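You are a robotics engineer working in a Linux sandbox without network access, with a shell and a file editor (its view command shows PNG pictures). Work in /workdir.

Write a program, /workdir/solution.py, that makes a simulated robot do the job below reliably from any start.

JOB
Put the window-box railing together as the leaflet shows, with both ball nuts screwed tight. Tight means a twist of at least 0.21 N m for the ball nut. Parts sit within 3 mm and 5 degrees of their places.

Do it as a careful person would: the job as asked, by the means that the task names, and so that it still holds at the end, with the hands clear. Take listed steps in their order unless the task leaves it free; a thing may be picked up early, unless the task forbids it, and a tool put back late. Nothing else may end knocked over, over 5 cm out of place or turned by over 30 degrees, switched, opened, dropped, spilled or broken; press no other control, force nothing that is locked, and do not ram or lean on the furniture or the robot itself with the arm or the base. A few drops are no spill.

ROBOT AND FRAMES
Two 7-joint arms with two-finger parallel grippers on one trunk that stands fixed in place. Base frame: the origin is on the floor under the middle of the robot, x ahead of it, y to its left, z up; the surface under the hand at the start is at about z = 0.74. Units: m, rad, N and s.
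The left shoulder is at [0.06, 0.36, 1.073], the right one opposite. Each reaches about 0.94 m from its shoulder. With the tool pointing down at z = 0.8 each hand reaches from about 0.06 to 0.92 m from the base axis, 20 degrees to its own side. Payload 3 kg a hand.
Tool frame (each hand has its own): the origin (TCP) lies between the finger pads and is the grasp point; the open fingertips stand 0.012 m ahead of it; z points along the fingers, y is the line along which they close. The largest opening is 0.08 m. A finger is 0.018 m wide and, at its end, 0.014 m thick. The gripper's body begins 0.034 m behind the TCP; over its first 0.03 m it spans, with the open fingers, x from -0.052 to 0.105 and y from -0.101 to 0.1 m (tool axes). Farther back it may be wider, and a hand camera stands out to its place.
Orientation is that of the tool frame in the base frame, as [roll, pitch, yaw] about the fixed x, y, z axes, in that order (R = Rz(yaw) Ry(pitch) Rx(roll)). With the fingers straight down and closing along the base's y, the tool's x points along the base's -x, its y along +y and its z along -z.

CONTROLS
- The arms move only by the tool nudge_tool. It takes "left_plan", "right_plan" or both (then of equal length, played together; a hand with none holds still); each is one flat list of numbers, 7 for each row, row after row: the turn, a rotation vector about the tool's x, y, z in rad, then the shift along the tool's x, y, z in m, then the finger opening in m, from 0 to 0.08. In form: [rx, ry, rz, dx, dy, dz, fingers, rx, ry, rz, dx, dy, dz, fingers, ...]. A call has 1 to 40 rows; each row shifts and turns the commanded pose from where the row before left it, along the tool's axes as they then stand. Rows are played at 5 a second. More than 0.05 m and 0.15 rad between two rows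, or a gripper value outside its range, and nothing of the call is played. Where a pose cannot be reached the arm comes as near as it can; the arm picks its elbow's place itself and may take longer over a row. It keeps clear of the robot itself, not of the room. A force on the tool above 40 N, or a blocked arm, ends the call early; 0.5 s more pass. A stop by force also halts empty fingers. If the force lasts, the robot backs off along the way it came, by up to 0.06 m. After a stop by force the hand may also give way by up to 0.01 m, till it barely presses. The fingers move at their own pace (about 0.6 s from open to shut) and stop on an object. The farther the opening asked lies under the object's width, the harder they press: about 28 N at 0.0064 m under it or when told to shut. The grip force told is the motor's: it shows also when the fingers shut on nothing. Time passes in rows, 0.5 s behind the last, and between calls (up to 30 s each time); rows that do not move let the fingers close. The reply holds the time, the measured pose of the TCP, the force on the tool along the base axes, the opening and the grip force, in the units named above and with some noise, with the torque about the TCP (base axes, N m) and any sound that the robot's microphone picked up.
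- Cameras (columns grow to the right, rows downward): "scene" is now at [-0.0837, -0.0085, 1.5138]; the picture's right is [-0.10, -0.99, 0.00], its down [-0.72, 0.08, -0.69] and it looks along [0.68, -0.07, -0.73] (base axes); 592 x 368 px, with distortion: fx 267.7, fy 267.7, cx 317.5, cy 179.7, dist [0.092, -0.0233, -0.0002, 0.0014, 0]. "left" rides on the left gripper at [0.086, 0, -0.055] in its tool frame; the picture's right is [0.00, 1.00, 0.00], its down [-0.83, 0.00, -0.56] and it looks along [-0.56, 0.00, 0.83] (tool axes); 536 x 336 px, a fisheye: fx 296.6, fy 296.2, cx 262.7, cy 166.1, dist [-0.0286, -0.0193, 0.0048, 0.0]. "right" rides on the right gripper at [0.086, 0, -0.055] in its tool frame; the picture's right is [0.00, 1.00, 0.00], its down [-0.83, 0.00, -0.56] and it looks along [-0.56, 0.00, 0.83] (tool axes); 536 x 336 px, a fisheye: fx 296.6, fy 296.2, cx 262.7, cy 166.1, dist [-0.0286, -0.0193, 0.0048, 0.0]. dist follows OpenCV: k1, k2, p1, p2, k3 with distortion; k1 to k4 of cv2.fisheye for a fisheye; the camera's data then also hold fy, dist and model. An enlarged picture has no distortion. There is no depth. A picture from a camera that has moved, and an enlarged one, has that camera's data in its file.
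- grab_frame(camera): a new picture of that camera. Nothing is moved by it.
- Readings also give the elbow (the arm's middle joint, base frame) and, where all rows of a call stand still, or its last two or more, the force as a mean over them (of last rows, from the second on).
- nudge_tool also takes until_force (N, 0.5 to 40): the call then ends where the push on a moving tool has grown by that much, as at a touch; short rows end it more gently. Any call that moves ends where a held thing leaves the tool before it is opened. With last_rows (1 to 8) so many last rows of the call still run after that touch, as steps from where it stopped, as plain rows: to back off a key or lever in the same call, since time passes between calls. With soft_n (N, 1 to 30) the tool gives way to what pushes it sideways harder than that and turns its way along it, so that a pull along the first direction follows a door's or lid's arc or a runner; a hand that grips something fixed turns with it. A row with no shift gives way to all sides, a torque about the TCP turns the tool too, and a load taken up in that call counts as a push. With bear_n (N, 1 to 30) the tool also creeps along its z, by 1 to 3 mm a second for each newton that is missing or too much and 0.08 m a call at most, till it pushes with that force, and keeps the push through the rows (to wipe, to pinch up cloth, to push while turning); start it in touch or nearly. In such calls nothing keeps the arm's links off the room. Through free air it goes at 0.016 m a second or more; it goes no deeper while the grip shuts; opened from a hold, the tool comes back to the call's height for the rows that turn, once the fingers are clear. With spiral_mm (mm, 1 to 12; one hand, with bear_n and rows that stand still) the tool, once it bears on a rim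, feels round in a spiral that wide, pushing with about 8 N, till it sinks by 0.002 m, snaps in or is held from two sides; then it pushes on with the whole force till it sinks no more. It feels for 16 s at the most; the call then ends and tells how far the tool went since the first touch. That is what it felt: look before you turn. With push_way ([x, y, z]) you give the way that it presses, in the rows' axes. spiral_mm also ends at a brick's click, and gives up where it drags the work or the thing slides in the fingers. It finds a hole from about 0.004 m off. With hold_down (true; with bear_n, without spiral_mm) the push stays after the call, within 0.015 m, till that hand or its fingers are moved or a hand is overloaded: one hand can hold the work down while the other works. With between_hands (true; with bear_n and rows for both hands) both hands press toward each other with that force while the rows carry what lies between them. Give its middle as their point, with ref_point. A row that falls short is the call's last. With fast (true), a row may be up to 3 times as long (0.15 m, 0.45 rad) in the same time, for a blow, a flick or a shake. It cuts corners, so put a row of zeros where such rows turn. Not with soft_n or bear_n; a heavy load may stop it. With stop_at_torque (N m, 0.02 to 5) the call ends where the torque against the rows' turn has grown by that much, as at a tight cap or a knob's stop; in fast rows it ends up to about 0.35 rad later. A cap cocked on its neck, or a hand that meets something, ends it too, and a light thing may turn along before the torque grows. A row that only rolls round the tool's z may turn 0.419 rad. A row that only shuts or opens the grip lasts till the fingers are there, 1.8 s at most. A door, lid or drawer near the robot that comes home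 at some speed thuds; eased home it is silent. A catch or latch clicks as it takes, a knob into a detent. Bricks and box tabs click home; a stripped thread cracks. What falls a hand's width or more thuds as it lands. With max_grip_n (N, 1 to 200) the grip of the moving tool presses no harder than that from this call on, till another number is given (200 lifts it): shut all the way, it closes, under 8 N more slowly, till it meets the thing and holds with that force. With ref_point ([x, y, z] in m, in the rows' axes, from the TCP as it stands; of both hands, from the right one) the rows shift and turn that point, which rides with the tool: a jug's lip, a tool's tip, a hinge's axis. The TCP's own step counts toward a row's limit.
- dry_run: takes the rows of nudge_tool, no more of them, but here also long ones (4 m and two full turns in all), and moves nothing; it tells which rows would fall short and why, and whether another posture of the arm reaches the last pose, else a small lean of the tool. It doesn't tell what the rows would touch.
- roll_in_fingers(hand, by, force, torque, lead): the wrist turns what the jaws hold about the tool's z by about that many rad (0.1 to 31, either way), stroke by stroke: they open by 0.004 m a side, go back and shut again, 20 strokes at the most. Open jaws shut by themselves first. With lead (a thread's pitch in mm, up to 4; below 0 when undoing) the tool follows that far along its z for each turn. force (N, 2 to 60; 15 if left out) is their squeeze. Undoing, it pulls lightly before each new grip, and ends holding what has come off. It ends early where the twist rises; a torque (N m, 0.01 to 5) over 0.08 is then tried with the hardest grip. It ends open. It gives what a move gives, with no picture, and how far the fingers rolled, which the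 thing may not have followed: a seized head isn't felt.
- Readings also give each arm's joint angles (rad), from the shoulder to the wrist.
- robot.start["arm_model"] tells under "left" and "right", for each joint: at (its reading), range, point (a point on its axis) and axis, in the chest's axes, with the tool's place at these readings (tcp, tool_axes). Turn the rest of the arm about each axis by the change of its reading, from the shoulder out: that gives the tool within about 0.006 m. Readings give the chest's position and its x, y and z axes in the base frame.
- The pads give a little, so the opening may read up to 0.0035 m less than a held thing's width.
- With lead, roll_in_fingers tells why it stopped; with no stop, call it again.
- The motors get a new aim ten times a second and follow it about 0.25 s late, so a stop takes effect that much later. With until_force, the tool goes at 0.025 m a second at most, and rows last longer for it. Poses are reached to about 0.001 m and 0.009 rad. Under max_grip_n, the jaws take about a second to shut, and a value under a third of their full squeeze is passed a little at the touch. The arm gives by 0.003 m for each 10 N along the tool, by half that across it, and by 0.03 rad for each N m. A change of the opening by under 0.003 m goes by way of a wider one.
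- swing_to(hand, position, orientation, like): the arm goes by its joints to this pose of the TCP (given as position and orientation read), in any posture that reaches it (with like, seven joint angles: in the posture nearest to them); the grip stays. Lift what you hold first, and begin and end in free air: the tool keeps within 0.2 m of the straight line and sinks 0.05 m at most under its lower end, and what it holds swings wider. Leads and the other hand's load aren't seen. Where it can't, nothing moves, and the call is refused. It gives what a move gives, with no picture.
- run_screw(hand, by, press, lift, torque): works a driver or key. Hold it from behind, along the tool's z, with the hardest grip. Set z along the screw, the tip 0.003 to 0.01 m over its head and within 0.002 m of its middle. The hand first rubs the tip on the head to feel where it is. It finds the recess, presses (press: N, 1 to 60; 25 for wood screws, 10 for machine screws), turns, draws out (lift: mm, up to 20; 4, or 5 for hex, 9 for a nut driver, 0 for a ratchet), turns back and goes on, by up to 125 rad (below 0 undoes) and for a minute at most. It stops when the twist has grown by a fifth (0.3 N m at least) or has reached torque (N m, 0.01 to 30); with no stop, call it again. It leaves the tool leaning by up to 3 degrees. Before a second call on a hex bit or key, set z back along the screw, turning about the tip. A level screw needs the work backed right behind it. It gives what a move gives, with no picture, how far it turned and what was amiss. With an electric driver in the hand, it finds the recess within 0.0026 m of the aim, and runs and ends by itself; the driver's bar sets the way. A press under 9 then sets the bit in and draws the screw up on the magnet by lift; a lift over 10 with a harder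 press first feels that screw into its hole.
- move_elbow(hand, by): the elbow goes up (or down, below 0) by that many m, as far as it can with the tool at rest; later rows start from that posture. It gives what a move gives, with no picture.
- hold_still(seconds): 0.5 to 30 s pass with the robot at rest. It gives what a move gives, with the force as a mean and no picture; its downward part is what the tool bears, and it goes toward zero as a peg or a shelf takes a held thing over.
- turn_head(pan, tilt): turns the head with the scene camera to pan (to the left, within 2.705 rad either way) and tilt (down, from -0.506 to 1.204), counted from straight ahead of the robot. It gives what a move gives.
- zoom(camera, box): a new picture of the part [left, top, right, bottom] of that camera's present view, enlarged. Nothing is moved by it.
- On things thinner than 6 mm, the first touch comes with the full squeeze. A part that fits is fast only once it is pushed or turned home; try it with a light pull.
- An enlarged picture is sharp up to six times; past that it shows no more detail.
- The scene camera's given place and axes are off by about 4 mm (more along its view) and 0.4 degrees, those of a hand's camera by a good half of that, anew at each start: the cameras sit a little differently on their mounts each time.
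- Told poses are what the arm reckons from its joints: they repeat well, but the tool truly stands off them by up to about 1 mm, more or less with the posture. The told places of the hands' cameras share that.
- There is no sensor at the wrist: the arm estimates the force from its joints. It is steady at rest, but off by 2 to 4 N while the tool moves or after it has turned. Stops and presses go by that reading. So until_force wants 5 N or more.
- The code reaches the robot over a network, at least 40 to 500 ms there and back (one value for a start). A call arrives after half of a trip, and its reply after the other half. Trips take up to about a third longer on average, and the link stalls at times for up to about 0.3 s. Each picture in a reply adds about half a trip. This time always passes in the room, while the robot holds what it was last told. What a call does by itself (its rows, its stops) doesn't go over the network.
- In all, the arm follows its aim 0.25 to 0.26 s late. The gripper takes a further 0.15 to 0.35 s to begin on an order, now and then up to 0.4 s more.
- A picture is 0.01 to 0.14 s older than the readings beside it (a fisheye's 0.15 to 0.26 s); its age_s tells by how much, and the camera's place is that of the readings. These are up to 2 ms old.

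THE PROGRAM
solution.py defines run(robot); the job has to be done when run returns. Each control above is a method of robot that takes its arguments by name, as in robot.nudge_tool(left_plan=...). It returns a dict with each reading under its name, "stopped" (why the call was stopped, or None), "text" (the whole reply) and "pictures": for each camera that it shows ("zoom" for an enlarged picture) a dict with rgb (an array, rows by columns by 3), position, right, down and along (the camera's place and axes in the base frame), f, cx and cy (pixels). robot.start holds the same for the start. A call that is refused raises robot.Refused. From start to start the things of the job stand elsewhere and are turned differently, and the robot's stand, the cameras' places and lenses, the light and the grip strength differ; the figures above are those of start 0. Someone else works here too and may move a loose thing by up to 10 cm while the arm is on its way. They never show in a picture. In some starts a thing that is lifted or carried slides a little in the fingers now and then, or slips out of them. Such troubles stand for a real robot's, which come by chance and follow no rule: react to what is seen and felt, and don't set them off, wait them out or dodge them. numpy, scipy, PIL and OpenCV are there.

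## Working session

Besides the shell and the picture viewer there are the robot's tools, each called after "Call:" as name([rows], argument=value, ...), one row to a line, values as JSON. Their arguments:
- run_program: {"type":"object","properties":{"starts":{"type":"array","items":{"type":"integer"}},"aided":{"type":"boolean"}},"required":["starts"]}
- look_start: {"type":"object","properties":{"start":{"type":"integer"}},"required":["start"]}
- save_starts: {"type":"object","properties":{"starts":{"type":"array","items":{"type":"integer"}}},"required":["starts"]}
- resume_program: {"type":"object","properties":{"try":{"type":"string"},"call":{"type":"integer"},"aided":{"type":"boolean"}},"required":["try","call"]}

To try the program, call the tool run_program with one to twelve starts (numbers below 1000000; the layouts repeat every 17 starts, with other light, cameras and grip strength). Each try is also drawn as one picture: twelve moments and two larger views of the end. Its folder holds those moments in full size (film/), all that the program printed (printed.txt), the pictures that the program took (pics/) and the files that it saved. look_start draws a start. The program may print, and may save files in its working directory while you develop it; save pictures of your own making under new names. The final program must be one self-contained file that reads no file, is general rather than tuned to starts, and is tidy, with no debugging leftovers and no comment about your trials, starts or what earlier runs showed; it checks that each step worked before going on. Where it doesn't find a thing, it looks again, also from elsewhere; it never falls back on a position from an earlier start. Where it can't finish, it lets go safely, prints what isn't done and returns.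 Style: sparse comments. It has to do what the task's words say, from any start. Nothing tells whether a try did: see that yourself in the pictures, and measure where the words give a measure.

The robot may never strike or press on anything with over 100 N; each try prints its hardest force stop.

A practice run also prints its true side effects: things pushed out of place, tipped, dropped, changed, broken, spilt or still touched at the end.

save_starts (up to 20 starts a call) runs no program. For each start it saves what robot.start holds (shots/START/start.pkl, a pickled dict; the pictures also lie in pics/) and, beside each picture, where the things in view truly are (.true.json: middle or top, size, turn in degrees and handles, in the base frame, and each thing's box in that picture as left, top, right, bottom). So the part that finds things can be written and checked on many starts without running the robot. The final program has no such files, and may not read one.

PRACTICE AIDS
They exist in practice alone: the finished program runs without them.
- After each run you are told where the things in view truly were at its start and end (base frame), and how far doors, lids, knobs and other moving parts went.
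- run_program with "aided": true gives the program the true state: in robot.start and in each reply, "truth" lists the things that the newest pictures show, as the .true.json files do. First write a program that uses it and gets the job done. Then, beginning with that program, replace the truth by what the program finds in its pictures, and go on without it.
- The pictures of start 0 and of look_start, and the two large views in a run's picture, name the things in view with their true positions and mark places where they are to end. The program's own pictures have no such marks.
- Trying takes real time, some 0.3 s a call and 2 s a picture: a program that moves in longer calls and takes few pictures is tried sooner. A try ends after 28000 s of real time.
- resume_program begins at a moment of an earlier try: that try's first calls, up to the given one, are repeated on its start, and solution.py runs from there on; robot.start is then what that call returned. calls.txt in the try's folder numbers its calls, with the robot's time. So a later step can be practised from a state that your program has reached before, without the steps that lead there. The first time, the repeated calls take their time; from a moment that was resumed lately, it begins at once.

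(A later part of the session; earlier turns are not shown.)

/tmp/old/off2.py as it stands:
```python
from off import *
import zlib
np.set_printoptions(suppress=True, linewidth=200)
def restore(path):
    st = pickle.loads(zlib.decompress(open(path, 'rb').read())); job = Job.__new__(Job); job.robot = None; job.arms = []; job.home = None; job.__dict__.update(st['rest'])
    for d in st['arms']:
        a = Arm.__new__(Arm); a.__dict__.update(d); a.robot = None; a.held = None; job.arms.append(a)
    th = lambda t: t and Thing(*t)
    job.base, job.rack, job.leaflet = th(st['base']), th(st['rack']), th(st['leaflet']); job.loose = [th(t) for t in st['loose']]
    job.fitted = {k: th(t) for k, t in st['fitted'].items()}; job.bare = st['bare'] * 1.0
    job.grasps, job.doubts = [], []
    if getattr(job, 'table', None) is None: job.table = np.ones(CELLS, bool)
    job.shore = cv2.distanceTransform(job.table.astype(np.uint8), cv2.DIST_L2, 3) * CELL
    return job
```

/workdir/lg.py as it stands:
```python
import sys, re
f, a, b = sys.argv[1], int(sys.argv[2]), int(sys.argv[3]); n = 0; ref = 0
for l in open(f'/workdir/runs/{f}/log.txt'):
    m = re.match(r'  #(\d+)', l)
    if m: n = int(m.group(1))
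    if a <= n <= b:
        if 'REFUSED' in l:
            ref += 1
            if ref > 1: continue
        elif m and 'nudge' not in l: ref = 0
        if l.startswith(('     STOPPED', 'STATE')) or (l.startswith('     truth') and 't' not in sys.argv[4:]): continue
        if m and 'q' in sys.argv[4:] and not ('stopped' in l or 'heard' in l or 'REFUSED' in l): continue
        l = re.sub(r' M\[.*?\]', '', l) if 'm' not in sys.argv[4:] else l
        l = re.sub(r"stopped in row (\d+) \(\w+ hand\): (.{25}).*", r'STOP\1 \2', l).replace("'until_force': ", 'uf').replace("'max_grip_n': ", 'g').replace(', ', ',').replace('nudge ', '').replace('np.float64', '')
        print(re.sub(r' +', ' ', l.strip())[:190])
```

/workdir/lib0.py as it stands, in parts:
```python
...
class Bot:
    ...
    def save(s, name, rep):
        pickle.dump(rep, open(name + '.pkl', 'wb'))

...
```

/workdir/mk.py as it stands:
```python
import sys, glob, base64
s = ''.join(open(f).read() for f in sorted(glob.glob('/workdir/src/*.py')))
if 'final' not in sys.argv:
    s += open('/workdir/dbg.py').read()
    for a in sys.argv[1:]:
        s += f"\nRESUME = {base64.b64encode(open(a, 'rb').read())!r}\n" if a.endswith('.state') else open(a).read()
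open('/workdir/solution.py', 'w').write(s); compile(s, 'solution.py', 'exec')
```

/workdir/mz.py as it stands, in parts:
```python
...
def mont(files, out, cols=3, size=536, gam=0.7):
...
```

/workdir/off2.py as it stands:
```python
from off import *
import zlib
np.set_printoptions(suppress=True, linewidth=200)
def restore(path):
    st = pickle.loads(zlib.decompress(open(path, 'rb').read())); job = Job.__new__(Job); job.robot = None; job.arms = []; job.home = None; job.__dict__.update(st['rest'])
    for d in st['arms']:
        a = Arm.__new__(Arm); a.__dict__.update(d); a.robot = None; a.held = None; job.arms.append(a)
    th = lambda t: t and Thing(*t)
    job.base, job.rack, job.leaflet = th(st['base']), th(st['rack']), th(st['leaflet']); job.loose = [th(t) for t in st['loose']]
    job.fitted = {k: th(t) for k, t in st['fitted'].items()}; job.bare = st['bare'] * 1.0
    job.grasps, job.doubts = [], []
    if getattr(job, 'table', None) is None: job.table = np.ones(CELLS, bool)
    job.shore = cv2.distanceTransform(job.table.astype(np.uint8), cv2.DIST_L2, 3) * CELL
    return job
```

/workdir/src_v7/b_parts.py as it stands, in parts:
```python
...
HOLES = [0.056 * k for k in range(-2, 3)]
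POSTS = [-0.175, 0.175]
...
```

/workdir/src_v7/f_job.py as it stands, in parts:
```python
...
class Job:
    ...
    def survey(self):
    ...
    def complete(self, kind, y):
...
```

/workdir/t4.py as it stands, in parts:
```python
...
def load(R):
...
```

View /workdir/m.png

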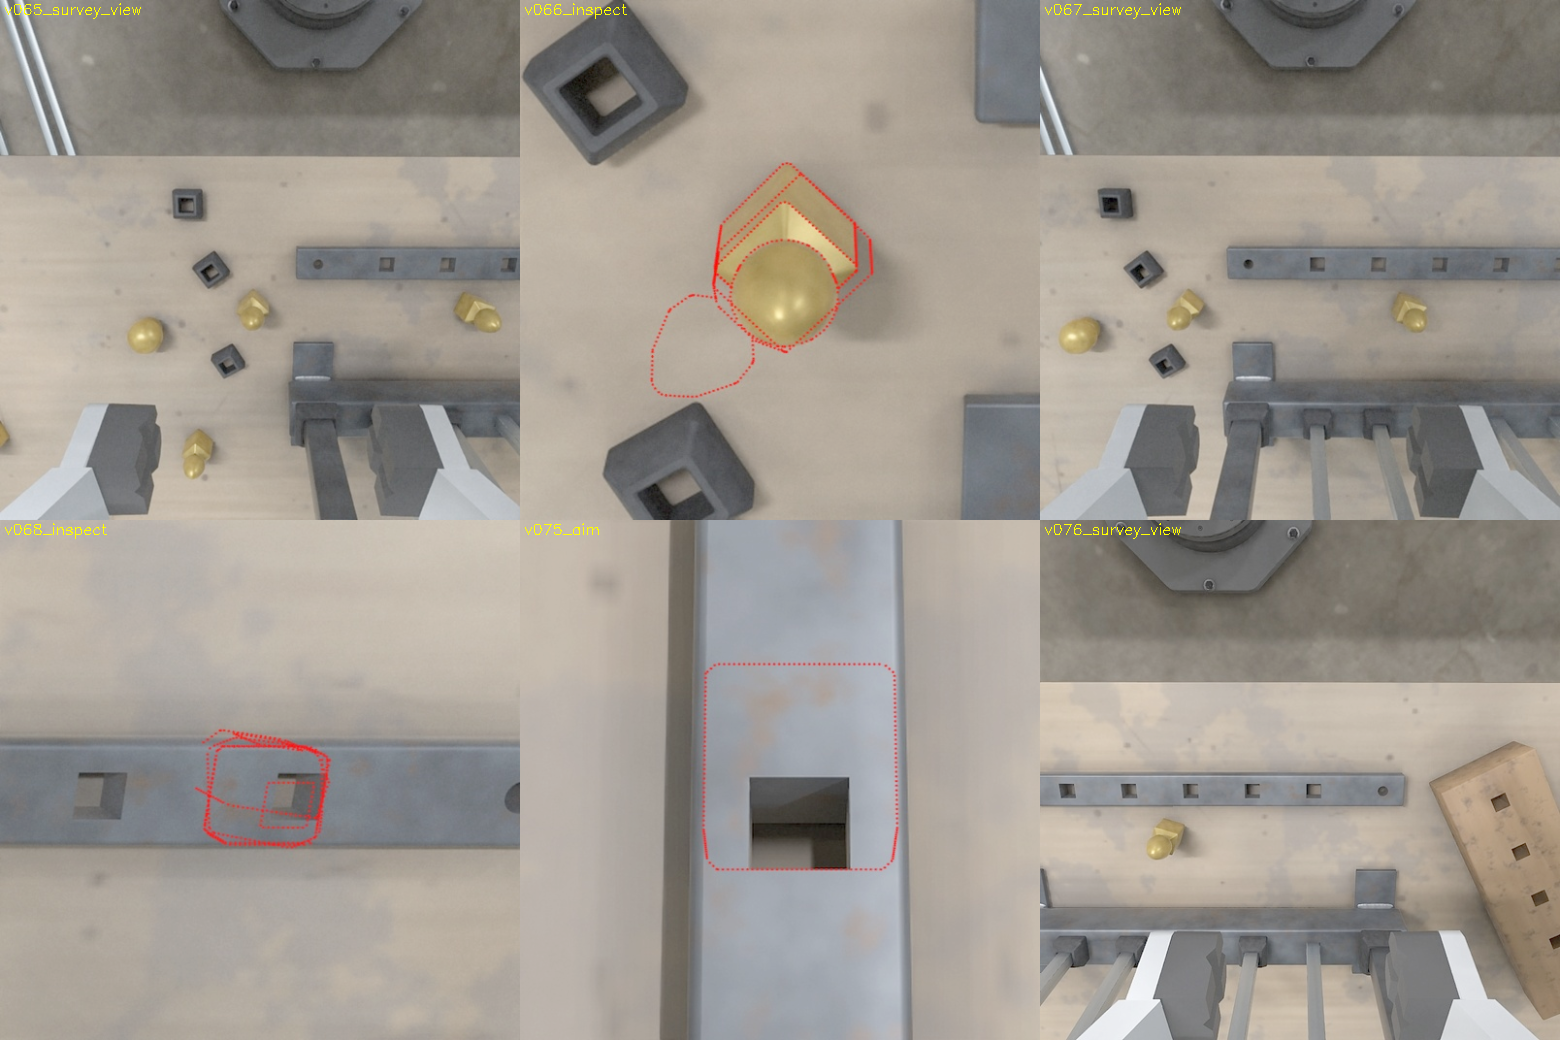

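```bash
cd /workdir && ls runs/033_start55/pics/*.png | sed 's#.*/##; s/_zoom.png//' | tr '\n' ' '; cat mz.py
```

```text
000_left.png 000_right.png 000_scene.png 006 007 011 015 018 022 025 029 032 036 040 044 049 053 056 060 064 067 071 075 078 083 092 103 109 126 135 147 153 170 178 187 195 202 215 218 222 229 237 240 248 255 258 266 272 275 278 281 285 292 298 301 309 316 321 329 338 344 351 365 370 378 387 392 401 411 417 425 435 439 452 461 467 470 477 492 495 496 501 508 524 527 528 532 539 545 550 558 564 569 577 583 588 598 604 609 618 619 622 634 635 638 648 654 import sys, pickle, numpy as np, cv2, glob
from PIL import Image
def mont(files, out, cols=3, size=536, gam=0.7):
    ims=[]
    for f in files:
        im = pickle.load(open(f,'rb'))['rgb'] if f.endswith('pkl') else np.array(Image.open(f).convert('RGB'))
        im=(255*(im/255.)**gam).astype(np.uint8)
        s=size/max(im.shape[:2])
        if abs(s-1)>1e-3: im=cv2.resize(im,None,fx=s,fy=s,interpolation=cv2.INTER_AREA if s<1 else cv2.INTER_CUBIC)
        ims.append((f,im))
    H=max(i.shape[0] for f,i in ims); out_=[]
    for f,im in ims:
        c=np.zeros((H,size,3),np.uint8); c[:im.shape[0],:im.shape[1]]=im[:H,:size]
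        cv2.putText(c,f.split('/')[-1][:-4],(4,14),0,0.5,(255,255,0),1); out_.append(c)
    while len(out_)%cols: out_.append(out_[0]*0)
    Image.fromarray(np.vstack([np.hstack(out_[i:i+cols]) for i in range(0,len(out_),cols)])).save(out)
if __name__=='__main__':
    mont(sys.argv[4:], sys.argv[1], int(sys.argv[2]), int(sys.argv[3]))
```

```bash
cd /workdir && cat > pk.py <<'EOF'
import glob, sys
from mz import mont
def pics(r):
    calls = [int(l.split()[0]) for l in open(f'runs/{r}/calls.txt') if 'zoom' in l]
    files = sorted(glob.glob(f'runs/{r}/pics/*_zoom.png'))
    assert len(calls) == len(files), (len(calls), len(files))
    return dict(zip(calls, files))
if __name__ == '__main__':
    P = pics(sys.argv[1]); mont([P[int(c)] for c in sys.argv[4:]], 'm.png', int(sys.argv[2]), int(sys.argv[3]))
    print({c: P[int(c)][-12:-9] for c in sys.argv[4:]})
EOF
python3 pk.py 033_start55 4 380 75 84 89 103 111 121 126 140 147 156 182 195
```

```text
{'75': '092', '84': '103', '89': '109', '103': '126', '111': '135', '121': '147', '126': '153', '140': '170', '147': '178', '156': '187', '182': '215', '195': '229'}
```

View /workdir/m.png

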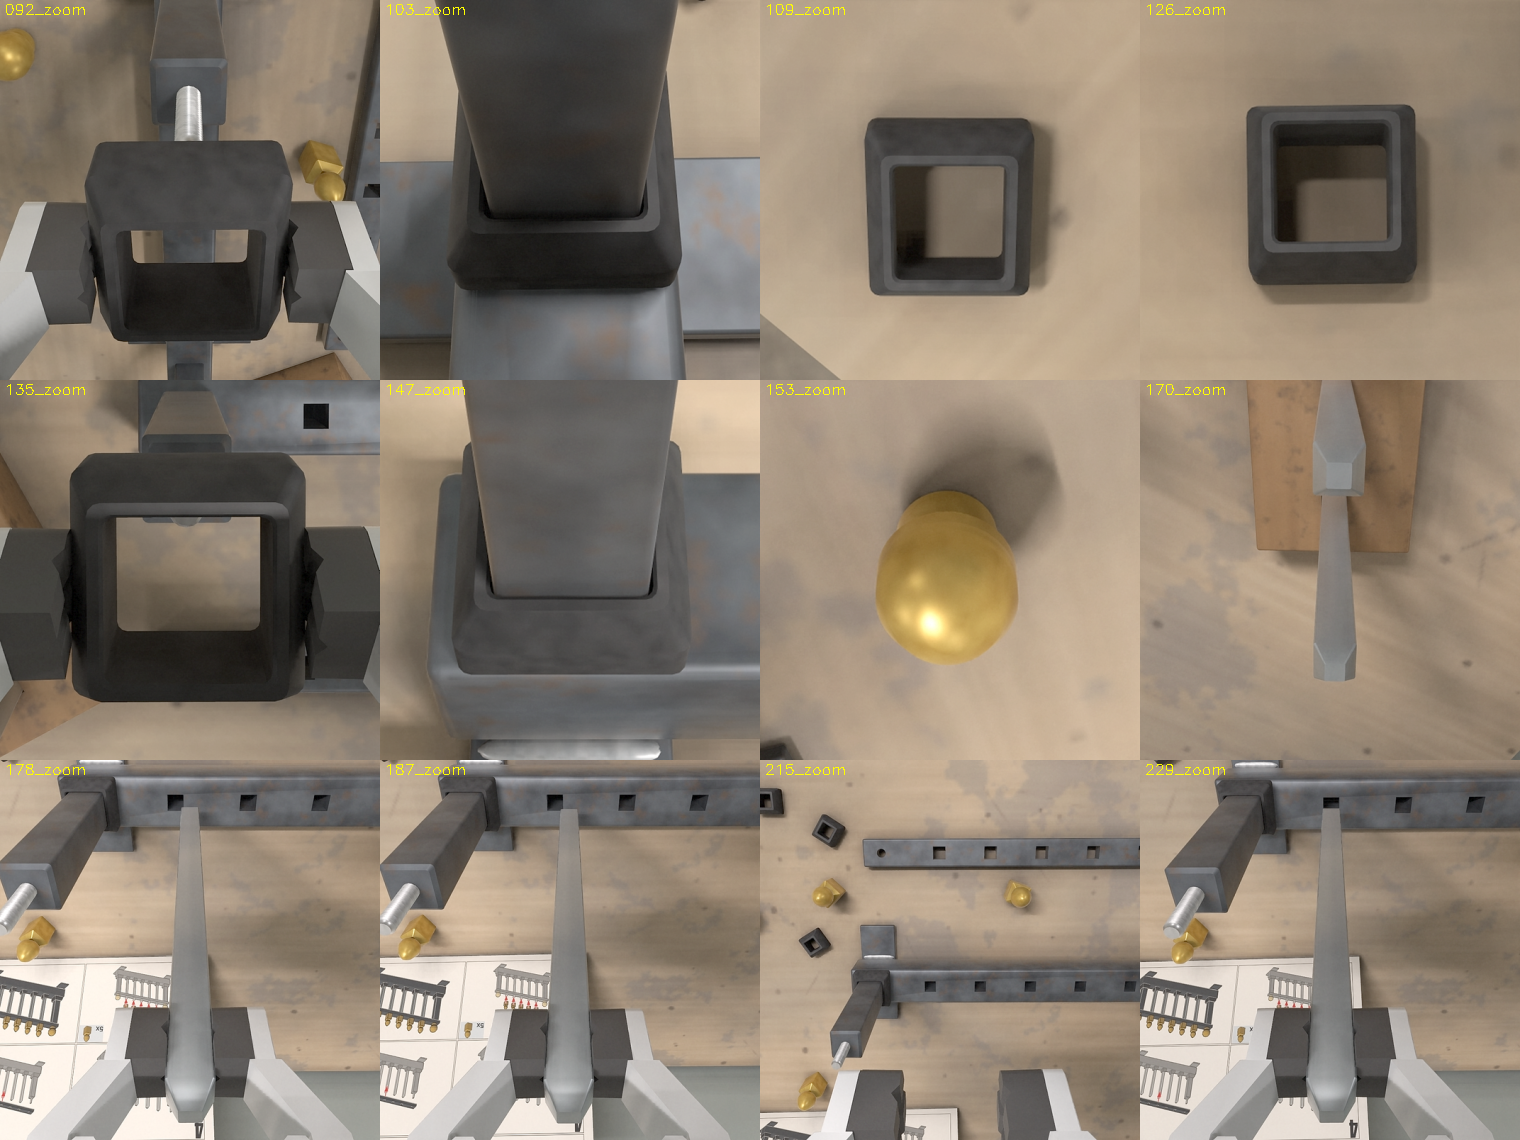

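```bash
cd /workdir && cat > solution.py <<'EOF'
def run(robot):
    print(robot.start['text'][:900])
EOF
```

```text
(no output)
```

Call:
resume_program(try="033_start55", call=145)

```text
start 55: the program ran to its end; ended at 366 s after 0 calls; force stops 0; side effects: picket is still touched; picture: runs/034_start55/film.png
truly, at the start (base frame, m): picket middle [0.5, 0.368, 0.848], turned -61.0 degrees; small collar middle [0.441, -0.194, 0.748], turned 179.0 degrees; finial middle [0.798, -0.338, 0.768], turned 144.0 degrees; picket middle [0.546, 0.393, 0.848], turned -61.0 degrees; small collar middle [0.472, -0.132, 0.748], turned -123.0 degrees; finial middle [0.538, -0.135, 0.768], turned 46.0 degrees; picket middle [0.591, 0.418, 0.848], turned -61.0 degrees; small collar middle [0.598, -0.16, 0.748], turned 31.0 degrees; finial middle [0.685, -0.411, 0.768], turned 20.0 degrees; picket middle [0.637, 0.443, 0.848], turned -61.0 degrees; small collar middle [0.551, -0.452, 0.748], turned 72.0 degrees; finial middle [0.791, -0.179, 0.768], turned -148.0 degrees; picket middle [0.683, 0.468, 0.848], turned -61.0 degrees; small collar middle [0.478, -0.307, 0.748], turned -101.0 degrees; finial middle [0.539, 0.075, 0.768], turned -19.0 degrees; top rail middle [0.495, 0.1, 0.747], turned -90.0 degrees
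truly, at the end (base frame, m): picket middle [0.495, 0.376, 0.848], turned -63.0 degrees; small collar middle [0.441, -0.194, 0.748], turned 179.0 degrees; finial middle [0.798, -0.338, 0.768], turned 144.0 degrees; picket middle [0.543, 0.397, 0.848], turned -62.0 degrees; small collar middle [0.472, -0.132, 0.748], turned -123.0 degrees; finial middle [0.538, -0.135, 0.768], turned 46.0 degrees; picket middle [0.589, 0.421, 0.848], turned -63.0 degrees; small collar middle [0.598, -0.16, 0.748], turned 31.0 degrees; finial middle [0.685, -0.411, 0.768], turned 20.0 degrees; picket middle [0.635, 0.445, 0.848], turned -63.0 degrees; small collar middle [0.551, -0.452, 0.748], turned 72.0 degrees; finial middle [0.791, -0.179, 0.768], turned -148.0 degrees; picket middle [0.639, -0.012, 0.912], turned -90.0 degrees; small collar middle [0.478, -0.307, 0.748], turned -101.0 degrees; finial middle [0.539, 0.075, 0.768], turned -19.0 degrees; top rail middle [0.495, 0.1, 0.747], turned -90.0 degrees
time_s: 366.2
left_position: [0.639, -0.0114, 1.0001]
left_orientation: [-3.14, -0.002, 3.14]
left_wrist_force: [-1.0, 0.9, -1.9]
left_wrist_torque: [-0.04, -0.01, -0.02]
left_width: 0.0119
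left_grip_force: 34.9
left_joint angles: [0.347, 0.506, 0.271, 1.562, -0.145, 1.094, 0.651]
left_elbow: [0.262, 0.2631, 1.3111]
right_position: [0.3003, -0.6201, 1.1498]
right_orientation: [3.14, -0.003, 2.545]
right_wrist_force: [7.7, 0.1, -3.2]
right_wrist_torque: [-0.29, 0.6, -0.46]
right_width: 0.0498
right_grip_force: 0.1
right_joint angles: [-0.833, -0.651, 0.007, 2.477, 0.005, 1.319, -0.232]
right_elbow: [-0.024, -0.267, 1.374]
left joints allow a turn about the tool's z of: [4.712, -1.571]
chest position: [0.0003, -0.0002, 1.073]
chest axes: [[1.0, -0.0001, 0.0], [0.0001, 1.0, 0.0], [0.0, 0.0, 1.0]]
head pan, tilt: [0.0, 0.721]
```

```bash
cd /workdir && cp final_v7.py solution.py; ls runs | tail -2; ls runs/034*/ runs/034*/film
```

```text
033_start63
034_start55
runs/034_start55/:
calls.txt
film
film.png
printed.txt
solution.py

runs/034_start55/film:
00_0s.png
01_20s.png
02_39s.png
03_59s.png
04_77s.png
05_113s.png
06_132s.png
07_162s.png
08_192s.png
09_237s.png
10_327s.png
11_366s.png
```

```bash
cd /workdir && cat > exp13.py <<'EOF'

def _assemble(self):
    self.survey()
    for kind, y in (('post collar', POSTS[0]), ('post collar', POSTS[1]), ('picket', HOLES[0])): self.complete(kind, y)
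Job.assemble = _assemble
EOF
python3 mk.py exp13.py
```

```text
(no output)
```

Call:
run_program(starts=[55], aided=true)

```text
start 55: the program ran to its end; ended at 382 s after 157 calls; force stops 0; side effects: none; picture: runs/035_start55/film.png
truly, at the start (base frame, m): picket middle [0.5, 0.368, 0.848], turned -61.0 degrees; small collar middle [0.441, -0.194, 0.748], turned 179.0 degrees; finial middle [0.798, -0.338, 0.768], turned 144.0 degrees; picket middle [0.546, 0.393, 0.848], turned -61.0 degrees; small collar middle [0.472, -0.132, 0.748], turned -123.0 degrees; finial middle [0.538, -0.135, 0.768], turned 46.0 degrees; picket middle [0.591, 0.418, 0.848], turned -61.0 degrees; small collar middle [0.598, -0.16, 0.748], turned 31.0 degrees; finial middle [0.685, -0.411, 0.768], turned 20.0 degrees; picket middle [0.637, 0.443, 0.848], turned -61.0 degrees; small collar middle [0.551, -0.452, 0.748], turned 72.0 degrees; finial middle [0.791, -0.179, 0.768], turned -148.0 degrees; picket middle [0.683, 0.468, 0.848], turned -61.0 degrees; small collar middle [0.478, -0.307, 0.748], turned -101.0 degrees; finial middle [0.539, 0.075, 0.768], turned -19.0 degrees; top rail middle [0.495, 0.1, 0.747], turned -90.0 degrees
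truly, at the end (base frame, m): picket middle [0.495, 0.376, 0.848], turned -62.0 degrees; small collar middle [0.441, -0.194, 0.748], turned 179.0 degrees; finial middle [0.798, -0.338, 0.768], turned 144.0 degrees; picket middle [0.544, 0.396, 0.848], turned -62.0 degrees; small collar middle [0.472, -0.132, 0.748], turned -123.0 degrees; finial middle [0.538, -0.135, 0.768], turned 46.0 degrees; picket middle [0.59, 0.42, 0.848], turned -62.0 degrees; small collar middle [0.598, -0.16, 0.748], turned 31.0 degrees; finial middle [0.685, -0.411, 0.768], turned 20.0 degrees; picket middle [0.636, 0.445, 0.848], turned -62.0 degrees; small collar middle [0.551, -0.452, 0.748], turned 72.0 degrees; finial middle [0.791, -0.179, 0.768], turned -148.0 degrees; picket middle [0.64, -0.012, 0.851], turned -90.0 degrees; small collar middle [0.478, -0.307, 0.748], turned -101.0 degrees; finial middle [0.539, 0.075, 0.768], turned -19.0 degrees; top rail middle [0.495, 0.1, 0.747], turned -90.0 degrees
Not done: 4 x picket not fitted; 5 x picket collar not fitted; 1 x rail not fitted; 2 x ball nut not fitted; 5 x finial not fitted
calls 157 pictures 30 sim 381.4 real 462 cpu 133 rss 450
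```

```bash
cd /workdir && cp final_v7.py solution.py; python3 lg.py 035_start55 99 160 q | cut -c1-260
```

```text
advance post collar 0.175
take post collar [ 0.6692 -0.2947 0.7493] yaw 180 tilt 0 right cost 1.50 open 0.059 hand yaw 90 z [ 0. 0.52 -0.85] > yaw -0 z [ 0.52 -0. -0.85] at [0.64 0.275 0.945]
fit v024_aim settle post collar d[-0.1,0.0,-0.0,0.0,-0.0,-0.3] s 0.79 like 0.60 cl 0.89
insert
fit v025_sight measure post collar d[-0.2,-0.8,-1.1,1.8,0.9,1.4] s 0.92 like 0.24 cl 0.72
fit v025_sight measure post collar d[-0.2,-0.8,1.9,22.9,0.6,1.3] s 0.89 like 0.24 cl 0.72
fit v025_sight sight base d[-0.3,0.1,0.0,-0.0,-0.0,-0.4] s 0.98 cl 0.87
lower
seated post collar 0.175
fit v026_seated seated post collar d[-0.5,0.9,-0.2,-0.0,0.0,0.9] s 0.84 like 0.00 cl 0.74
-> post collar [0.6393 0.2762 0.7947] yaw -0 tilt 0
advance picket -0.112
carry ball nut [ 0.7589 -0.0195 0.7586] yaw -7 tilt 0 left cost 0.95 open 0.052 hand yaw 68 z [-0.11 -0.27 -0.96] > yaw 90 z [-0. -0.3 -0.96] at [0.495 0.51 0.74 ] ball nut [0.4951 0.5105 0.
take ball nut [ 0.7589 -0.0195 0.7586] yaw -7 tilt 0 left cost 0.95 open 0.052 hand yaw 68 z [-0.11 -0.27 -0.96] > yaw 90 z [-0. -0.3 -0.96] at [0.495 0.51 0.74 ]
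fit v027_aim settle ball nut d[0.1,-0.0,0.0,-0.0,0.0,19.3] s 0.93 like 0.96 cl 0.88
set_down
#137 333.3 l 9 {uf7} p[0.4949,0.512,0.7634] w0.0316 F[1.0,-1.4,-1.2] q[-0.3,2.4,0.8,0.6,-2.6] ["STOP9 the force on the tool cha
advance picket -0.112
take picket [0.6827 0.4685 0.8485] yaw 29 tilt 0 left cost 0.09 open 0.032 hand yaw -151 z [-0. 0. -1.] > yaw 180 z [-0. -0. -1.] at [ 0.64 -0.012 0.785]
fit v028_aim aim picket d[-0.3,0.8,-0.0,0.3,-4.3,-5.4] s 0.99 like 0.91 cl 0.89
insert
fit v029_sight measure picket d[-0.4,1.0,-0.5,-13.2,-1.1,-0.2] s 0.84 like 0.78 cl 0.73
fit v029_sight measure picket d[-0.3,-0.9,0.9,-16.1,-0.7,0.0] s 0.75 like 0.82 cl 0.75
fit v029_sight sight base d[0.2,-0.1,0.0,-0.0,0.0,2.6] s 0.88 cl 0.69
seated picket -0.112
fit v030_seated seated picket d[0.4,-0.3,-1.3,-0.7,4.3,0.4] s 0.83 like 0.86 cl 0.79
-> picket [ 0.6403 -0.0119 0.8502] yaw -0 tilt 0
```

```bash
cd /workdir && awk '/^advance post collar 0.175/{c++} c>=2' runs/035_start55/log.txt | grep -v truth | cut -c1-215 | head -75; grep -n "truth" runs/035_start55/log.txt | cut -c1-200 | tail -8; grep -A24 "^  missing" runs/035_start55/log.txt | grep -E "rack|picket \[|base|leaf" | head
```

```text
advance post collar 0.175
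take post collar [ 0.6692 -0.2947  0.7493] yaw 180 tilt 0 right cost 1.50 open 0.059 hand yaw 90 z [ 0.    0.52 -0.85] > yaw -0 z [ 0.52 -0.   -0.85] at [0.64  0.275 0.945]
  #100 185.5 swing r   p[0.6692, -0.405, 0.9342] w0.0496 F[9.0, -3.3, -4.5] M[0.17, 0.52, -0.12] q[-0.0, 1.9, 0.6, 1.1, 1.0] 
     fit v024_aim settle post collar d[-0.1, 0.0, -0.0, 0.0, -0.0, -0.3] s 0.79 like 0.60 cl 0.89
  #103 189.0 nudge r 6  p[0.6686, -0.3232, 0.7993] w0.0585 F[8.4, -3.6, -3.5] M[0.12, 0.36, -0.13] q[0.1, 1.9, 0.7, 0.8, 0.9] 
  #104 191.7 nudge r 3 {'until_force': 8} p[0.6689, -0.2965, 0.7575] w0.0585 F[-0.3, -0.7, 1.2] M[-0.12, 0.09, -0.01] q[0.1, 1.9, 0.8, 0.7, 0.9] 
  #105 193.2 nudge r 2 {'max_grip_n': 200} p[0.6687, -0.2969, 0.7574] w0.0384 F[-0.6, -0.5, 1.4] M[-0.16, 0.11, 0.01] q[0.1, 1.9, 0.8, 0.7, 0.9] 
  #106 194.3 nudge r 2  p[0.6687, -0.2971, 0.7721] w0.0384 F[0.3, 0.4, -0.8] M[-0.08, 0.18, 0.01] q[0.1, 1.9, 0.8, 0.7, 0.9] 
insert
  #107 206.1 nudge r 40  p[0.5514, -0.2978, 0.8391] w0.0384 F[-10.6, 2.1, 4.6] M[0.44, -0.41, 0.52] q[-0.6, 2.6, -0.9, -0.2, -1.4] 
  #108 214.9 nudge r 40  p[0.5576, 0.2279, 0.9895] w0.0384 F[-9.9, 2.9, 3.8] M[0.25, -0.21, 0.43] q[0.3, 1.5, -0.8, 0.9, -1.7] 
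  #109 216.8 nudge r 5  p[0.6365, 0.2743, 0.9902] w0.0384 F[-11.2, 2.6, 3.6] M[0.31, -0.35, 0.39] q[0.3, 0.8, -0.8, 1.1, -2.0] 
     fit v025_sight measure post collar d[-0.2, -0.8, -1.1, 1.8, 0.9, 1.4] s 0.92 like 0.24 cl 0.72
     fit v025_sight measure post collar d[-0.2, -0.8, 1.9, 22.9, 0.6, 1.3] s 0.89 like 0.24 cl 0.72
     fit v025_sight sight base d[-0.3, 0.1, 0.0, -0.0, -0.0, -0.4] s 0.98 cl 0.87
  #112 219.5 nudge r 1  p[0.6363, 0.2763, 0.9685] w0.0384 F[-12.0, 3.6, 5.8] M[0.22, -0.38, 0.5] q[0.3, 0.8, -0.8, 1.0, -1.9] 
  #113 220.4 nudge r 1  p[0.6368, 0.2749, 0.9658] w0.0384 F[-10.8, 3.7, 4.5] M[0.16, -0.28, 0.57] q[0.2, 0.8, -0.8, 1.0, -1.9] 
  #114 221.3 nudge r 1  p[0.637, 0.2761, 0.9681] w0.0384 F[-11.0, 2.6, 5.2] M[0.31, -0.33, 0.56] q[0.3, 0.8, -0.8, 1.0, -1.9] 
  #115 222.2 nudge r 1  p[0.6369, 0.2752, 0.9671] w0.0384 F[-11.0, 2.0, 4.5] M[0.31, -0.41, 0.61] q[0.3, 0.8, -0.8, 1.0, -1.9] 
  #116 223.1 nudge r 1  p[0.6355, 0.2756, 0.9679] w0.0384 F[-11.6, 2.0, 4.2] M[0.21, -0.49, 0.54] q[0.2, 0.8, -0.8, 1.0, -1.9] 
  #117 225.8 nudge r 10 {'until_force': 10} p[0.637, 0.2757, 0.9206] w0.0384 F[-0.1, 1.2, -1.3] M[0.19, 0.07, 0.11] q[0.2, 0.8, -0.8, 1.0, -1.9] 
lower
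  #118 226.9 nudge r 2 {'max_grip_n': 5} p[0.637, 0.2756, 0.9202] w0.0389 F[0.0, 0.9, -1.3] M[0.18, 0.08, 0.17] q[0.2, 0.8, -0.8, 1.0, -1.9] 
  #119 233.2 nudge r 28  p[0.6306, 0.2755, 0.9086] w0.0389 F[-0.8, 0.6, -2.4] M[0.06, -0.06, -0.12] q[-0.2, 1.1, -1.4, 0.8, -1.1] 
  #120 235.9 nudge r 5 {'until_force': 12, 'max_grip_n': 10} p[0.631, 0.2755, 0.8593] w0.0389 F[0.5, 1.6, -0.1] M[-0.15, 0.07, -0.13] q[-0.2, 1.0, -1.4, 0.8, -1.1] 
  #121 237.4 nudge r 2 {'max_grip_n': 200} p[0.6309, 0.2756, 0.8596] w0.0498 F[0.3, 2.4, 0.6] M[-0.16, 0.02, -0.23] q[-0.2, 1.0, -1.4, 0.8, -1.1] 
  #122 238.5 nudge r 2  p[0.5813, 0.2739, 0.8795] w0.0498 F[1.8, -3.2, 1.5] M[-0.12, 0.16, 0.12] q[-0.2, 1.3, -1.4, 0.8, -1.0] 
seated post collar 0.175
     fit v026_seated seated post collar d[-0.5, 0.9, -0.2, -0.0, 0.0, 0.9] s 0.84 like 0.00 cl 0.74
   -> post collar [0.6393 0.2762 0.7947] yaw -0 tilt 0
STATE 124 rss 450
advance picket -0.112
carry ball nut [ 0.7589 -0.0195  0.7586] yaw -7 tilt 0 left cost 0.95 open 0.052 hand yaw 68 z [-0.11 -0.27 -0.96] > yaw 90 z [-0.   -0.3  -0.96] at [0.495 0.51  0.74 ] ball nut [0.4951 0.5105 0.7586] yaw 15 tilt 0
take ball nut [ 0.7589 -0.0195  0.7586] yaw -7 tilt 0 left cost 0.95 open 0.052 hand yaw 68 z [-0.11 -0.27 -0.96] > yaw 90 z [-0.   -0.3  -0.96] at [0.495 0.51  0.74 ]
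  #125 271.5 nudge r 3  p[0.5792, 0.2755, 1.001] w0.0498 F[0.8, 2.3, 0.2] M[-0.14, 0.09, -0.11] q[-0.2, 1.3, -1.4, 0.8, -1.2] 
  #126 275.8 swing r   p[0.3003, -0.6199, 1.1508] w0.0498 F[9.2, -1.1, -2.2] M[-0.05, 0.72, -0.58] q[0.0, 2.5, 0.0, 1.3, -0.2] 
  #127 279.6 swing l   p[0.7835, 0.0431, 0.9797] w0.0799 F[2.6, -2.5, 4.2] M[0.38, 0.24, -0.11] q[0.0, 0.8, 0.3, 1.4, -1.7] 
     fit v027_aim settle ball nut d[0.1, -0.0, 0.0, -0.0, 0.0, 19.3] s 0.93 like 0.96 cl 0.88
  #130 283.3 nudge l 6  p[0.7653, -0.0043, 0.8115] w0.0519 F[1.9, -2.3, 2.5] M[0.27, 0.11, -0.03] q[0.1, 0.9, 0.3, 1.1, -1.7] 
  #131 286.0 nudge l 3 {'until_force': 8} p[0.7604, -0.0181, 0.7638] w0.0519 F[1.4, -0.8, 0.8] M[0.21, 0.1, -0.06] q[0.1, 0.7, 0.3, 1.1, -1.6] 
  #132 287.4 nudge l 2 {'max_grip_n': 200} p[0.7605, -0.0185, 0.7638] w0.0316 F[0.8, -0.2, 0.7] M[0.02, 0.07, -0.03] q[0.1, 0.7, 0.3, 1.1, -1.6] 
  #133 288.5 nudge l 2  p[0.7608, -0.0182, 0.779] w0.0316 F[0.0, -1.3, 0.0] M[0.07, 0.02, -0.01] q[0.1, 0.8, 0.3, 1.1, -1.6] 
set_down
  #134 327.2 nudge l 40  p[0.4923, 0.5102, 1.006] w0.0316 F[0.4, -0.3, 1.5] M[0.23, 0.01, -0.03] q[-0.4, 2.4, 0.3, 1.0, -2.1] 
  #135 329.7 nudge l 9  p[0.4934, 0.5102, 0.8134] w0.0316 F[0.9, -1.3, -1.4] M[0.1, 0.22, 0.13] q[-0.3, 2.4, 0.7, 0.6, -2.5] 
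  #136 330.6 nudge l 1  p[0.4952, 0.5118, 0.8036] w0.0316 F[-0.4, 1.2, 1.4] M[-0.01, -0.01, 0.12] q[-0.3, 2.4, 0.7, 0.6, -2.5] 
  #137 333.3 nudge l 9 {'until_force': 7} p[0.4949, 0.512, 0.7634] w0.0316 F[1.0, -1.4, -1.2] M[0.08, 0.1, 0.01] q[-0.3, 2.4, 0.8, 0.6, -2.6] ["stopped in row 9 (left hand): the force on the tool changed by as much 
     STOPPED stopped in row 9 (left hand): the force on the tool changed by as much as was asked; the commanded pose now lies on the row's line, as far along as the tool got
  #138 334.8 nudge l 2 {'max_grip_n': 200} p[0.4949, 0.512, 0.7634] w0.0426 F[0.9, -1.3, -1.5] M[0.13, 0.15, -0.03] q[-0.3, 2.4, 0.8, 0.6, -2.6] 
  #139 335.9 nudge l 2  p[0.4946, 0.5276, 0.8165] w0.0426 F[1.1, -2.6, -3.5] M[0.19, 0.03, -0.05] q[-0.3, 2.4, 0.7, 0.7, -2.5] 
STATE 139 rss 450
advance picket -0.112
take picket [0.6827 0.4685 0.8485] yaw 29 tilt 0 left cost 0.09 open 0.032 hand yaw -151 z [-0.  0. -1.] > yaw 180 z [-0. -0. -1.] at [ 0.64  -0.012  0.785]
  #140 343.7 nudge l 5  p[0.4947, 0.5289, 0.9989] w0.0426 F[2.2, -1.6, -2.0] M[0.18, 0.16, -0.14] q[-0.4, 2.3, 0.3, 1.0, -2.2] 
  #141 348.1 swing l   p[0.6829, 0.4689, 1.0263] w0.0426 F[-1.0, 1.3, -4.5] M[-0.29, -0.04, -0.07] q[-0.0, 1.8, 0.0, 1.1, 0.3] 
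     fit v028_aim aim picket d[-0.3, 0.8, -0.0, 0.3, -4.3, -5.4] s 0.99 like 0.91 cl 0.89
  #144 351.2 nudge l 2  p[0.6812, 0.4681, 0.9855] w0.0316 F[0.0, 0.9, -3.6] M[-0.24, 0.01, 0.01] q[-0.0, 1.9, 0.0, 1.0, 0.3] 
  #145 353.9 nudge l 3 {'until_force': 8} p[0.6815, 0.468, 0.9361] w0.0316 F[0.6, -0.1, -0.2] M[0.07, 0.04, 0.1] q[-0.0, 1.9, 0.0, 0.9, 0.3] 
  #146 355.4 nudge l 2 {'max_grip_n': 200} p[0.6815, 0.4684, 0.9362] w0.0119 F[0.6, -0.6, -1.4] M[0.05, -0.02, 0.03] q[-0.0, 1.9, 0.0, 0.8, 0.3] 
  #147 356.9 nudge l 4  p[0.6814, 0.4684, 0.9857] w0.0119 F[-0.4, -0.1, -4.3] M[-0.1, 0.04, -0.04] q[-0.0, 1.9, 0.0, 1.0, 0.3] 
insert
  #148 368.3 nudge l 22  p[0.6405, -0.0112, 1.0004] w0.0119 F[-1.1, 0.6, -2.4] M[0.04, -0.17, -0.04] q[0.2, 1.6, -0.1, 1.1, 0.7] 
     fit v029_sight measure picket d[-0.4, 1.0, -0.5, -13.2, -1.1, -0.2] s 0.84 like 0.78 cl 0.73
     fit v029_sight measure picket d[-0.3, -0.9, 0.9, -16.1, -0.7, 0.0] s 0.75 like 0.82 cl 0.75
     fit v029_sight sight base d[0.2, -0.1, 0.0, -0.0, 0.0, 2.6] s 0.88 cl 0.69
  #151 371.0 nudge l 1  p[0.6389, -0.0124, 0.9869] w0.0119 F[-2.5, -0.2, -3.4] M[0.1, -0.35, -0.06] q[0.2, 1.6, -0.1, 1.0, 0.7] 
  #152 373.9 nudge l 11 {'until_force': 10} p[0.6393, -0.0125, 0.9392] w0.0119 F[2.1, -1.0, 6.1] M[0.27, 0.49, 0.05] q[0.2, 1.6, -0.2, 1.0, 0.7] 
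  #153 375.8 nudge l 2 {'max_grip_n': 200} p[0.6391, -0.0125, 0.9393] w0.023 F[2.3, -1.3, 1.7] M[0.05, 0.2, 0.01] q[0.2, 1.6, -0.2, 1.0, 0.7] 
  #154 376.8 nudge l 2  p[0.6379, -0.0125, 0.9908] w0.023 F[3.8, 0.1, -0.6] M[0.02, 0.4, -0.04] q[0.2, 1.6, -0.1, 1.1, 0.7] 
seated picket -0.112
     fit v030_seated seated picket d[0.4, -0.3, -1.3, -0.7, 4.3, 0.4] s 0.83 like 0.86 cl 0.79
   -> picket [ 0.6403 -0.0119  0.8502] yaw -0 tilt 0
  #157 381.4 swing l   p[0.2994, 0.6206, 1.15] w0.023 F[2.1, 1.3, -0.6] M[-0.26, 0.21, -0.02] q[0.0, 2.5, 0.0, 1.3, -0.2] 
99:     truth []
116:     truth []
126:     truth []
143:     truth []
153:     truth []
172:     truth [('picket', [0.682, 0.469, 0.848], -62.0, 0)]
180:     truth [('picket', [0.641, -0.012, 0.913], -90.0, 0)]
189:     truth [('picket', [0.64, -0.012, 0.851], -90.0, 0)]
   base [0.6396 0.1003 0.8425] yaw -0 tilt 0
   rack [0.5898 0.4154 0.76  ] yaw 29 tilt 0
   leaflet [ 0.9435 -0.1946  0.8685] yaw 2 tilt 0
   picket [0.5019 0.3653 0.8485] yaw 29 tilt 0
   picket [0.5498 0.3895 0.8485] yaw 29 tilt 0
   picket [0.5914 0.4182 0.8485] yaw 29 tilt 0
   picket [0.6372 0.4433 0.8485] yaw 29 tilt 0
   picket [0.6827 0.4685 0.8485] yaw 29 tilt 0
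```

```bash
cd /workdir && cat > t36.py <<'EOF'
from off2 import *
from pk import pics
P = pics('033_start55')
for c in (111, 121, 126, 140, 147): j = json.load(open(P[c][:-3] + 'json')); print(c, j['position'], j['along'])
for f in sorted(glob.glob('runs/035_start55/v02[5-9]*.pkl')): z = pickle.load(open(f, 'rb')); print(f, z['position'].round(4), z['along'].round(3))
ims = [np.array(Image.open(f'runs/034_start55/film/{n}.png').convert('RGB')) for n in ('03_59s', '09_237s', '10_327s', '11_366s')]
print(ims[0].shape)
h, w = ims[0].shape[:2]
crop = [cv2.resize(i[int(h * .33):int(h * .66), int(w * .28):int(w * .66)], None, fx=3.2, fy=3.2, interpolation=cv2.INTER_CUBIC) for i in ims]
Image.fromarray(np.vstack([np.hstack(crop[:2]), np.hstack(crop[2:])])).save('m.png')
EOF
python3 t36.py
```

```text
111 [0.6813, 0.2753, 1.0786] [-0.0481, -0.0015, -0.9988]
121 [0.5603, 0.2757, 0.9778] [0.5692, -0.0032, -0.8222]
126 [0.8113, 0.1389, 1.0051] [-0.2411, -0.7446, -0.6224]
140 [0.6075, 0.4283, 1.0793] [0.493, 0.2704, -0.827]
147 [0.5541, -0.0109, 1.0542] [0.5598, -0.0028, -0.8287]
runs/035_start55/v025_sight.pkl [0.6816 0.2746 1.0806] [-0.049  0.    -0.999]
runs/035_start55/v026_seated.pkl [0.5617 0.2749 0.9777] [ 0.564  0.001 -0.826]
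runs/035_start55/v027_aim.pkl [0.8208 0.1345 1.006 ] [-0.293 -0.726 -0.622]
runs/035_start55/v028_aim.pkl [0.6082 0.4277 1.0804] [ 0.488  0.271 -0.83 ]
runs/035_start55/v029_sight.pkl [ 0.555  -0.0117  1.0546] [ 0.564  0.002 -0.826]
(400, 640, 3)
```

View /workdir/m.png

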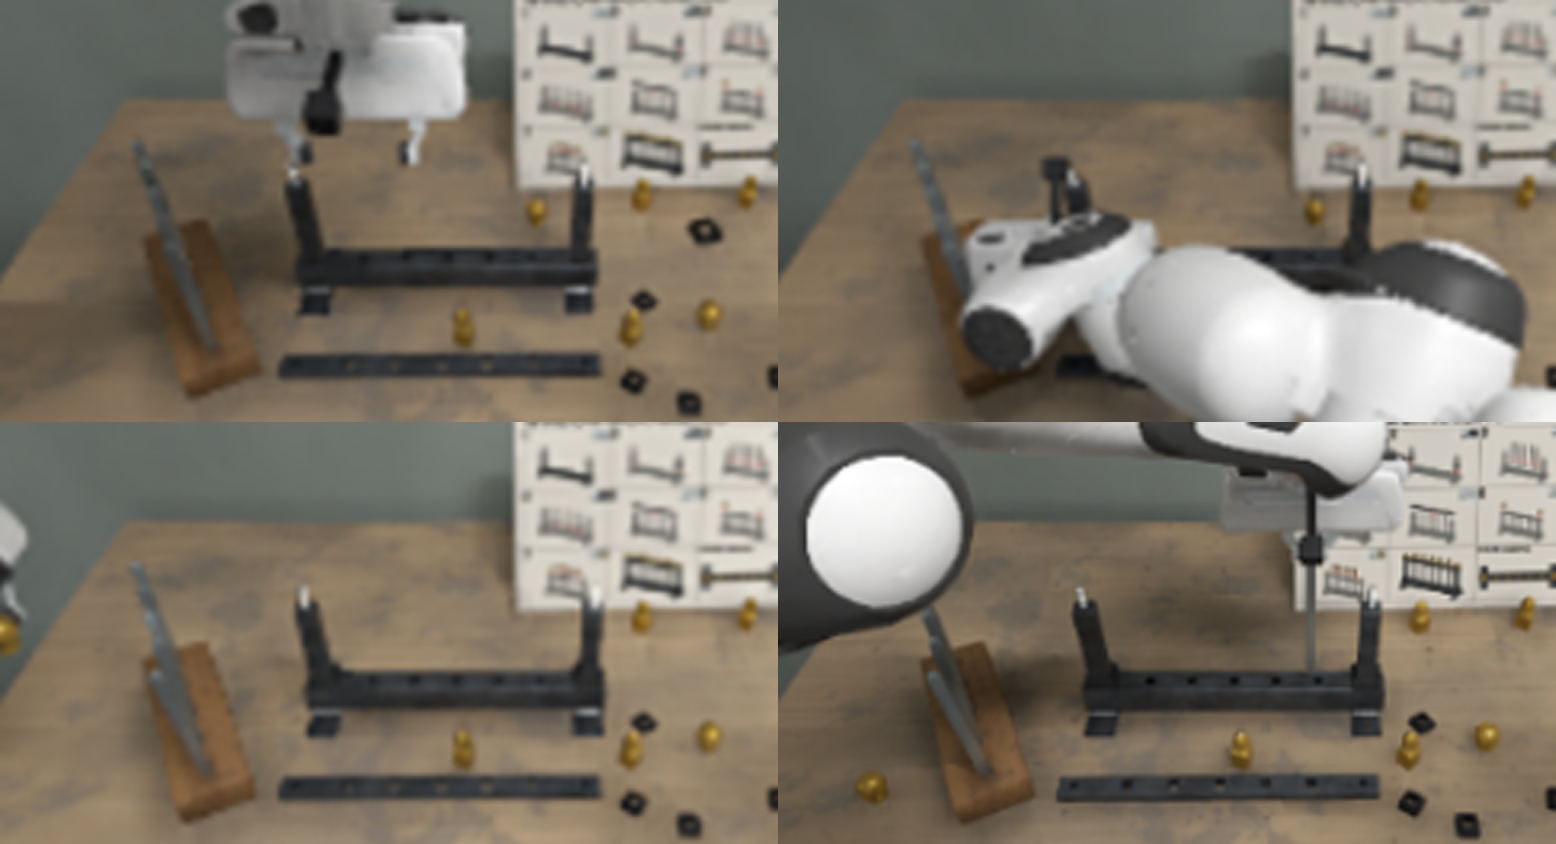

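```bash
cd /workdir && cat > probe.py <<'EOF'
def run(robot):
    skip = ('chest', 'head', 'left_orient', 'right_orient', 'left_elbow', 'right_elbow', 'left_grip', 'right_grip')
    print('\n'.join(l for l in robot.start['text'].split('\n') if not l.startswith(skip)))
EOF
cp probe.py solution.py
```

```text
(no output)
```

Call:
resume_program(try="033_start55", call=123)

```text
start 55: the program ran to its end; ended at 276 s after 0 calls; force stops 0; side effects: none; picture: runs/036_start55/film.png
truly, at the start (base frame, m): picket middle [0.5, 0.368, 0.848], turned -61.0 degrees; small collar middle [0.441, -0.194, 0.748], turned 179.0 degrees; finial middle [0.798, -0.338, 0.768], turned 144.0 degrees; picket middle [0.546, 0.393, 0.848], turned -61.0 degrees; small collar middle [0.472, -0.132, 0.748], turned -123.0 degrees; finial middle [0.538, -0.135, 0.768], turned 46.0 degrees; picket middle [0.591, 0.418, 0.848], turned -61.0 degrees; small collar middle [0.598, -0.16, 0.748], turned 31.0 degrees; finial middle [0.685, -0.411, 0.768], turned 20.0 degrees; picket middle [0.637, 0.443, 0.848], turned -61.0 degrees; small collar middle [0.551, -0.452, 0.748], turned 72.0 degrees; finial middle [0.791, -0.179, 0.768], turned -148.0 degrees; picket middle [0.683, 0.468, 0.848], turned -61.0 degrees; small collar middle [0.478, -0.307, 0.748], turned -101.0 degrees; finial middle [0.539, 0.075, 0.768], turned -19.0 degrees; top rail middle [0.495, 0.1, 0.747], turned -90.0 degrees
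truly, at the end (base frame, m): picket middle [0.495, 0.376, 0.848], turned -63.0 degrees; small collar middle [0.441, -0.194, 0.748], turned 179.0 degrees; finial middle [0.798, -0.338, 0.768], turned 144.0 degrees; picket middle [0.543, 0.397, 0.848], turned -62.0 degrees; small collar middle [0.472, -0.132, 0.748], turned -123.0 degrees; finial middle [0.538, -0.135, 0.768], turned 46.0 degrees; picket middle [0.589, 0.421, 0.848], turned -63.0 degrees; small collar middle [0.598, -0.16, 0.748], turned 31.0 degrees; finial middle [0.685, -0.411, 0.768], turned 20.0 degrees; picket middle [0.635, 0.445, 0.848], turned -63.0 degrees; small collar middle [0.551, -0.452, 0.748], turned 72.0 degrees; finial middle [0.791, -0.179, 0.768], turned -148.0 degrees; picket middle [0.682, 0.469, 0.848], turned -63.0 degrees; small collar middle [0.478, -0.307, 0.748], turned -101.0 degrees; finial middle [0.539, 0.075, 0.768], turned -19.0 degrees; top rail middle [0.495, 0.1, 0.747], turned -90.0 degrees
time_s: 275.8
left_position: [0.2997, 0.621, 1.1501]
left_wrist_force: [-0.2, -0.8, 1.7]
left_wrist_torque: [0.05, -0.06, 0.1]
left_width: 0.0799
left_joint angles: [-0.817, -0.651, -0.01, 2.478, -0.002, 1.316, -0.225]
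right_position: [0.3, -0.6199, 1.1499]
right_wrist_force: [8.9, -0.6, -2.0]
right_wrist_torque: [-0.07, 0.69, -0.6]
right_width: 0.0498
right_joint angles: [-0.834, -0.651, 0.007, 2.478, 0.007, 1.318, -0.232]
```

```bash
cd /workdir && cp final_v7.py solution.py; cat > crop.py <<'EOF'
import sys, numpy as np, cv2
from PIL import Image
ims = [np.array(Image.open(n).convert('RGB')) for n in sys.argv[1:]]
h, w = ims[0].shape[:2]
crop = [cv2.resize(i[int(h * .28):int(h * .66), int(w * .28):int(w * .66)], None, fx=3.2, fy=3.2, interpolation=cv2.INTER_CUBIC) for i in ims]
while len(crop) % 2: crop.append(crop[0] * 0)
Image.fromarray(np.vstack([np.hstack(crop[i:i + 2]) for i in range(0, len(crop), 2)])).save('m.png')
EOF
ls runs/036*/film; python3 crop.py runs/034_start55/film/03_59s.png runs/036*/film/11*
```

```text
00_0s.png
01_20s.png
02_34s.png
03_51s.png
04_65s.png
05_84s.png
06_113s.png
07_145s.png
08_162s.png
09_192s.png
10_225s.png
11_276s.png
```

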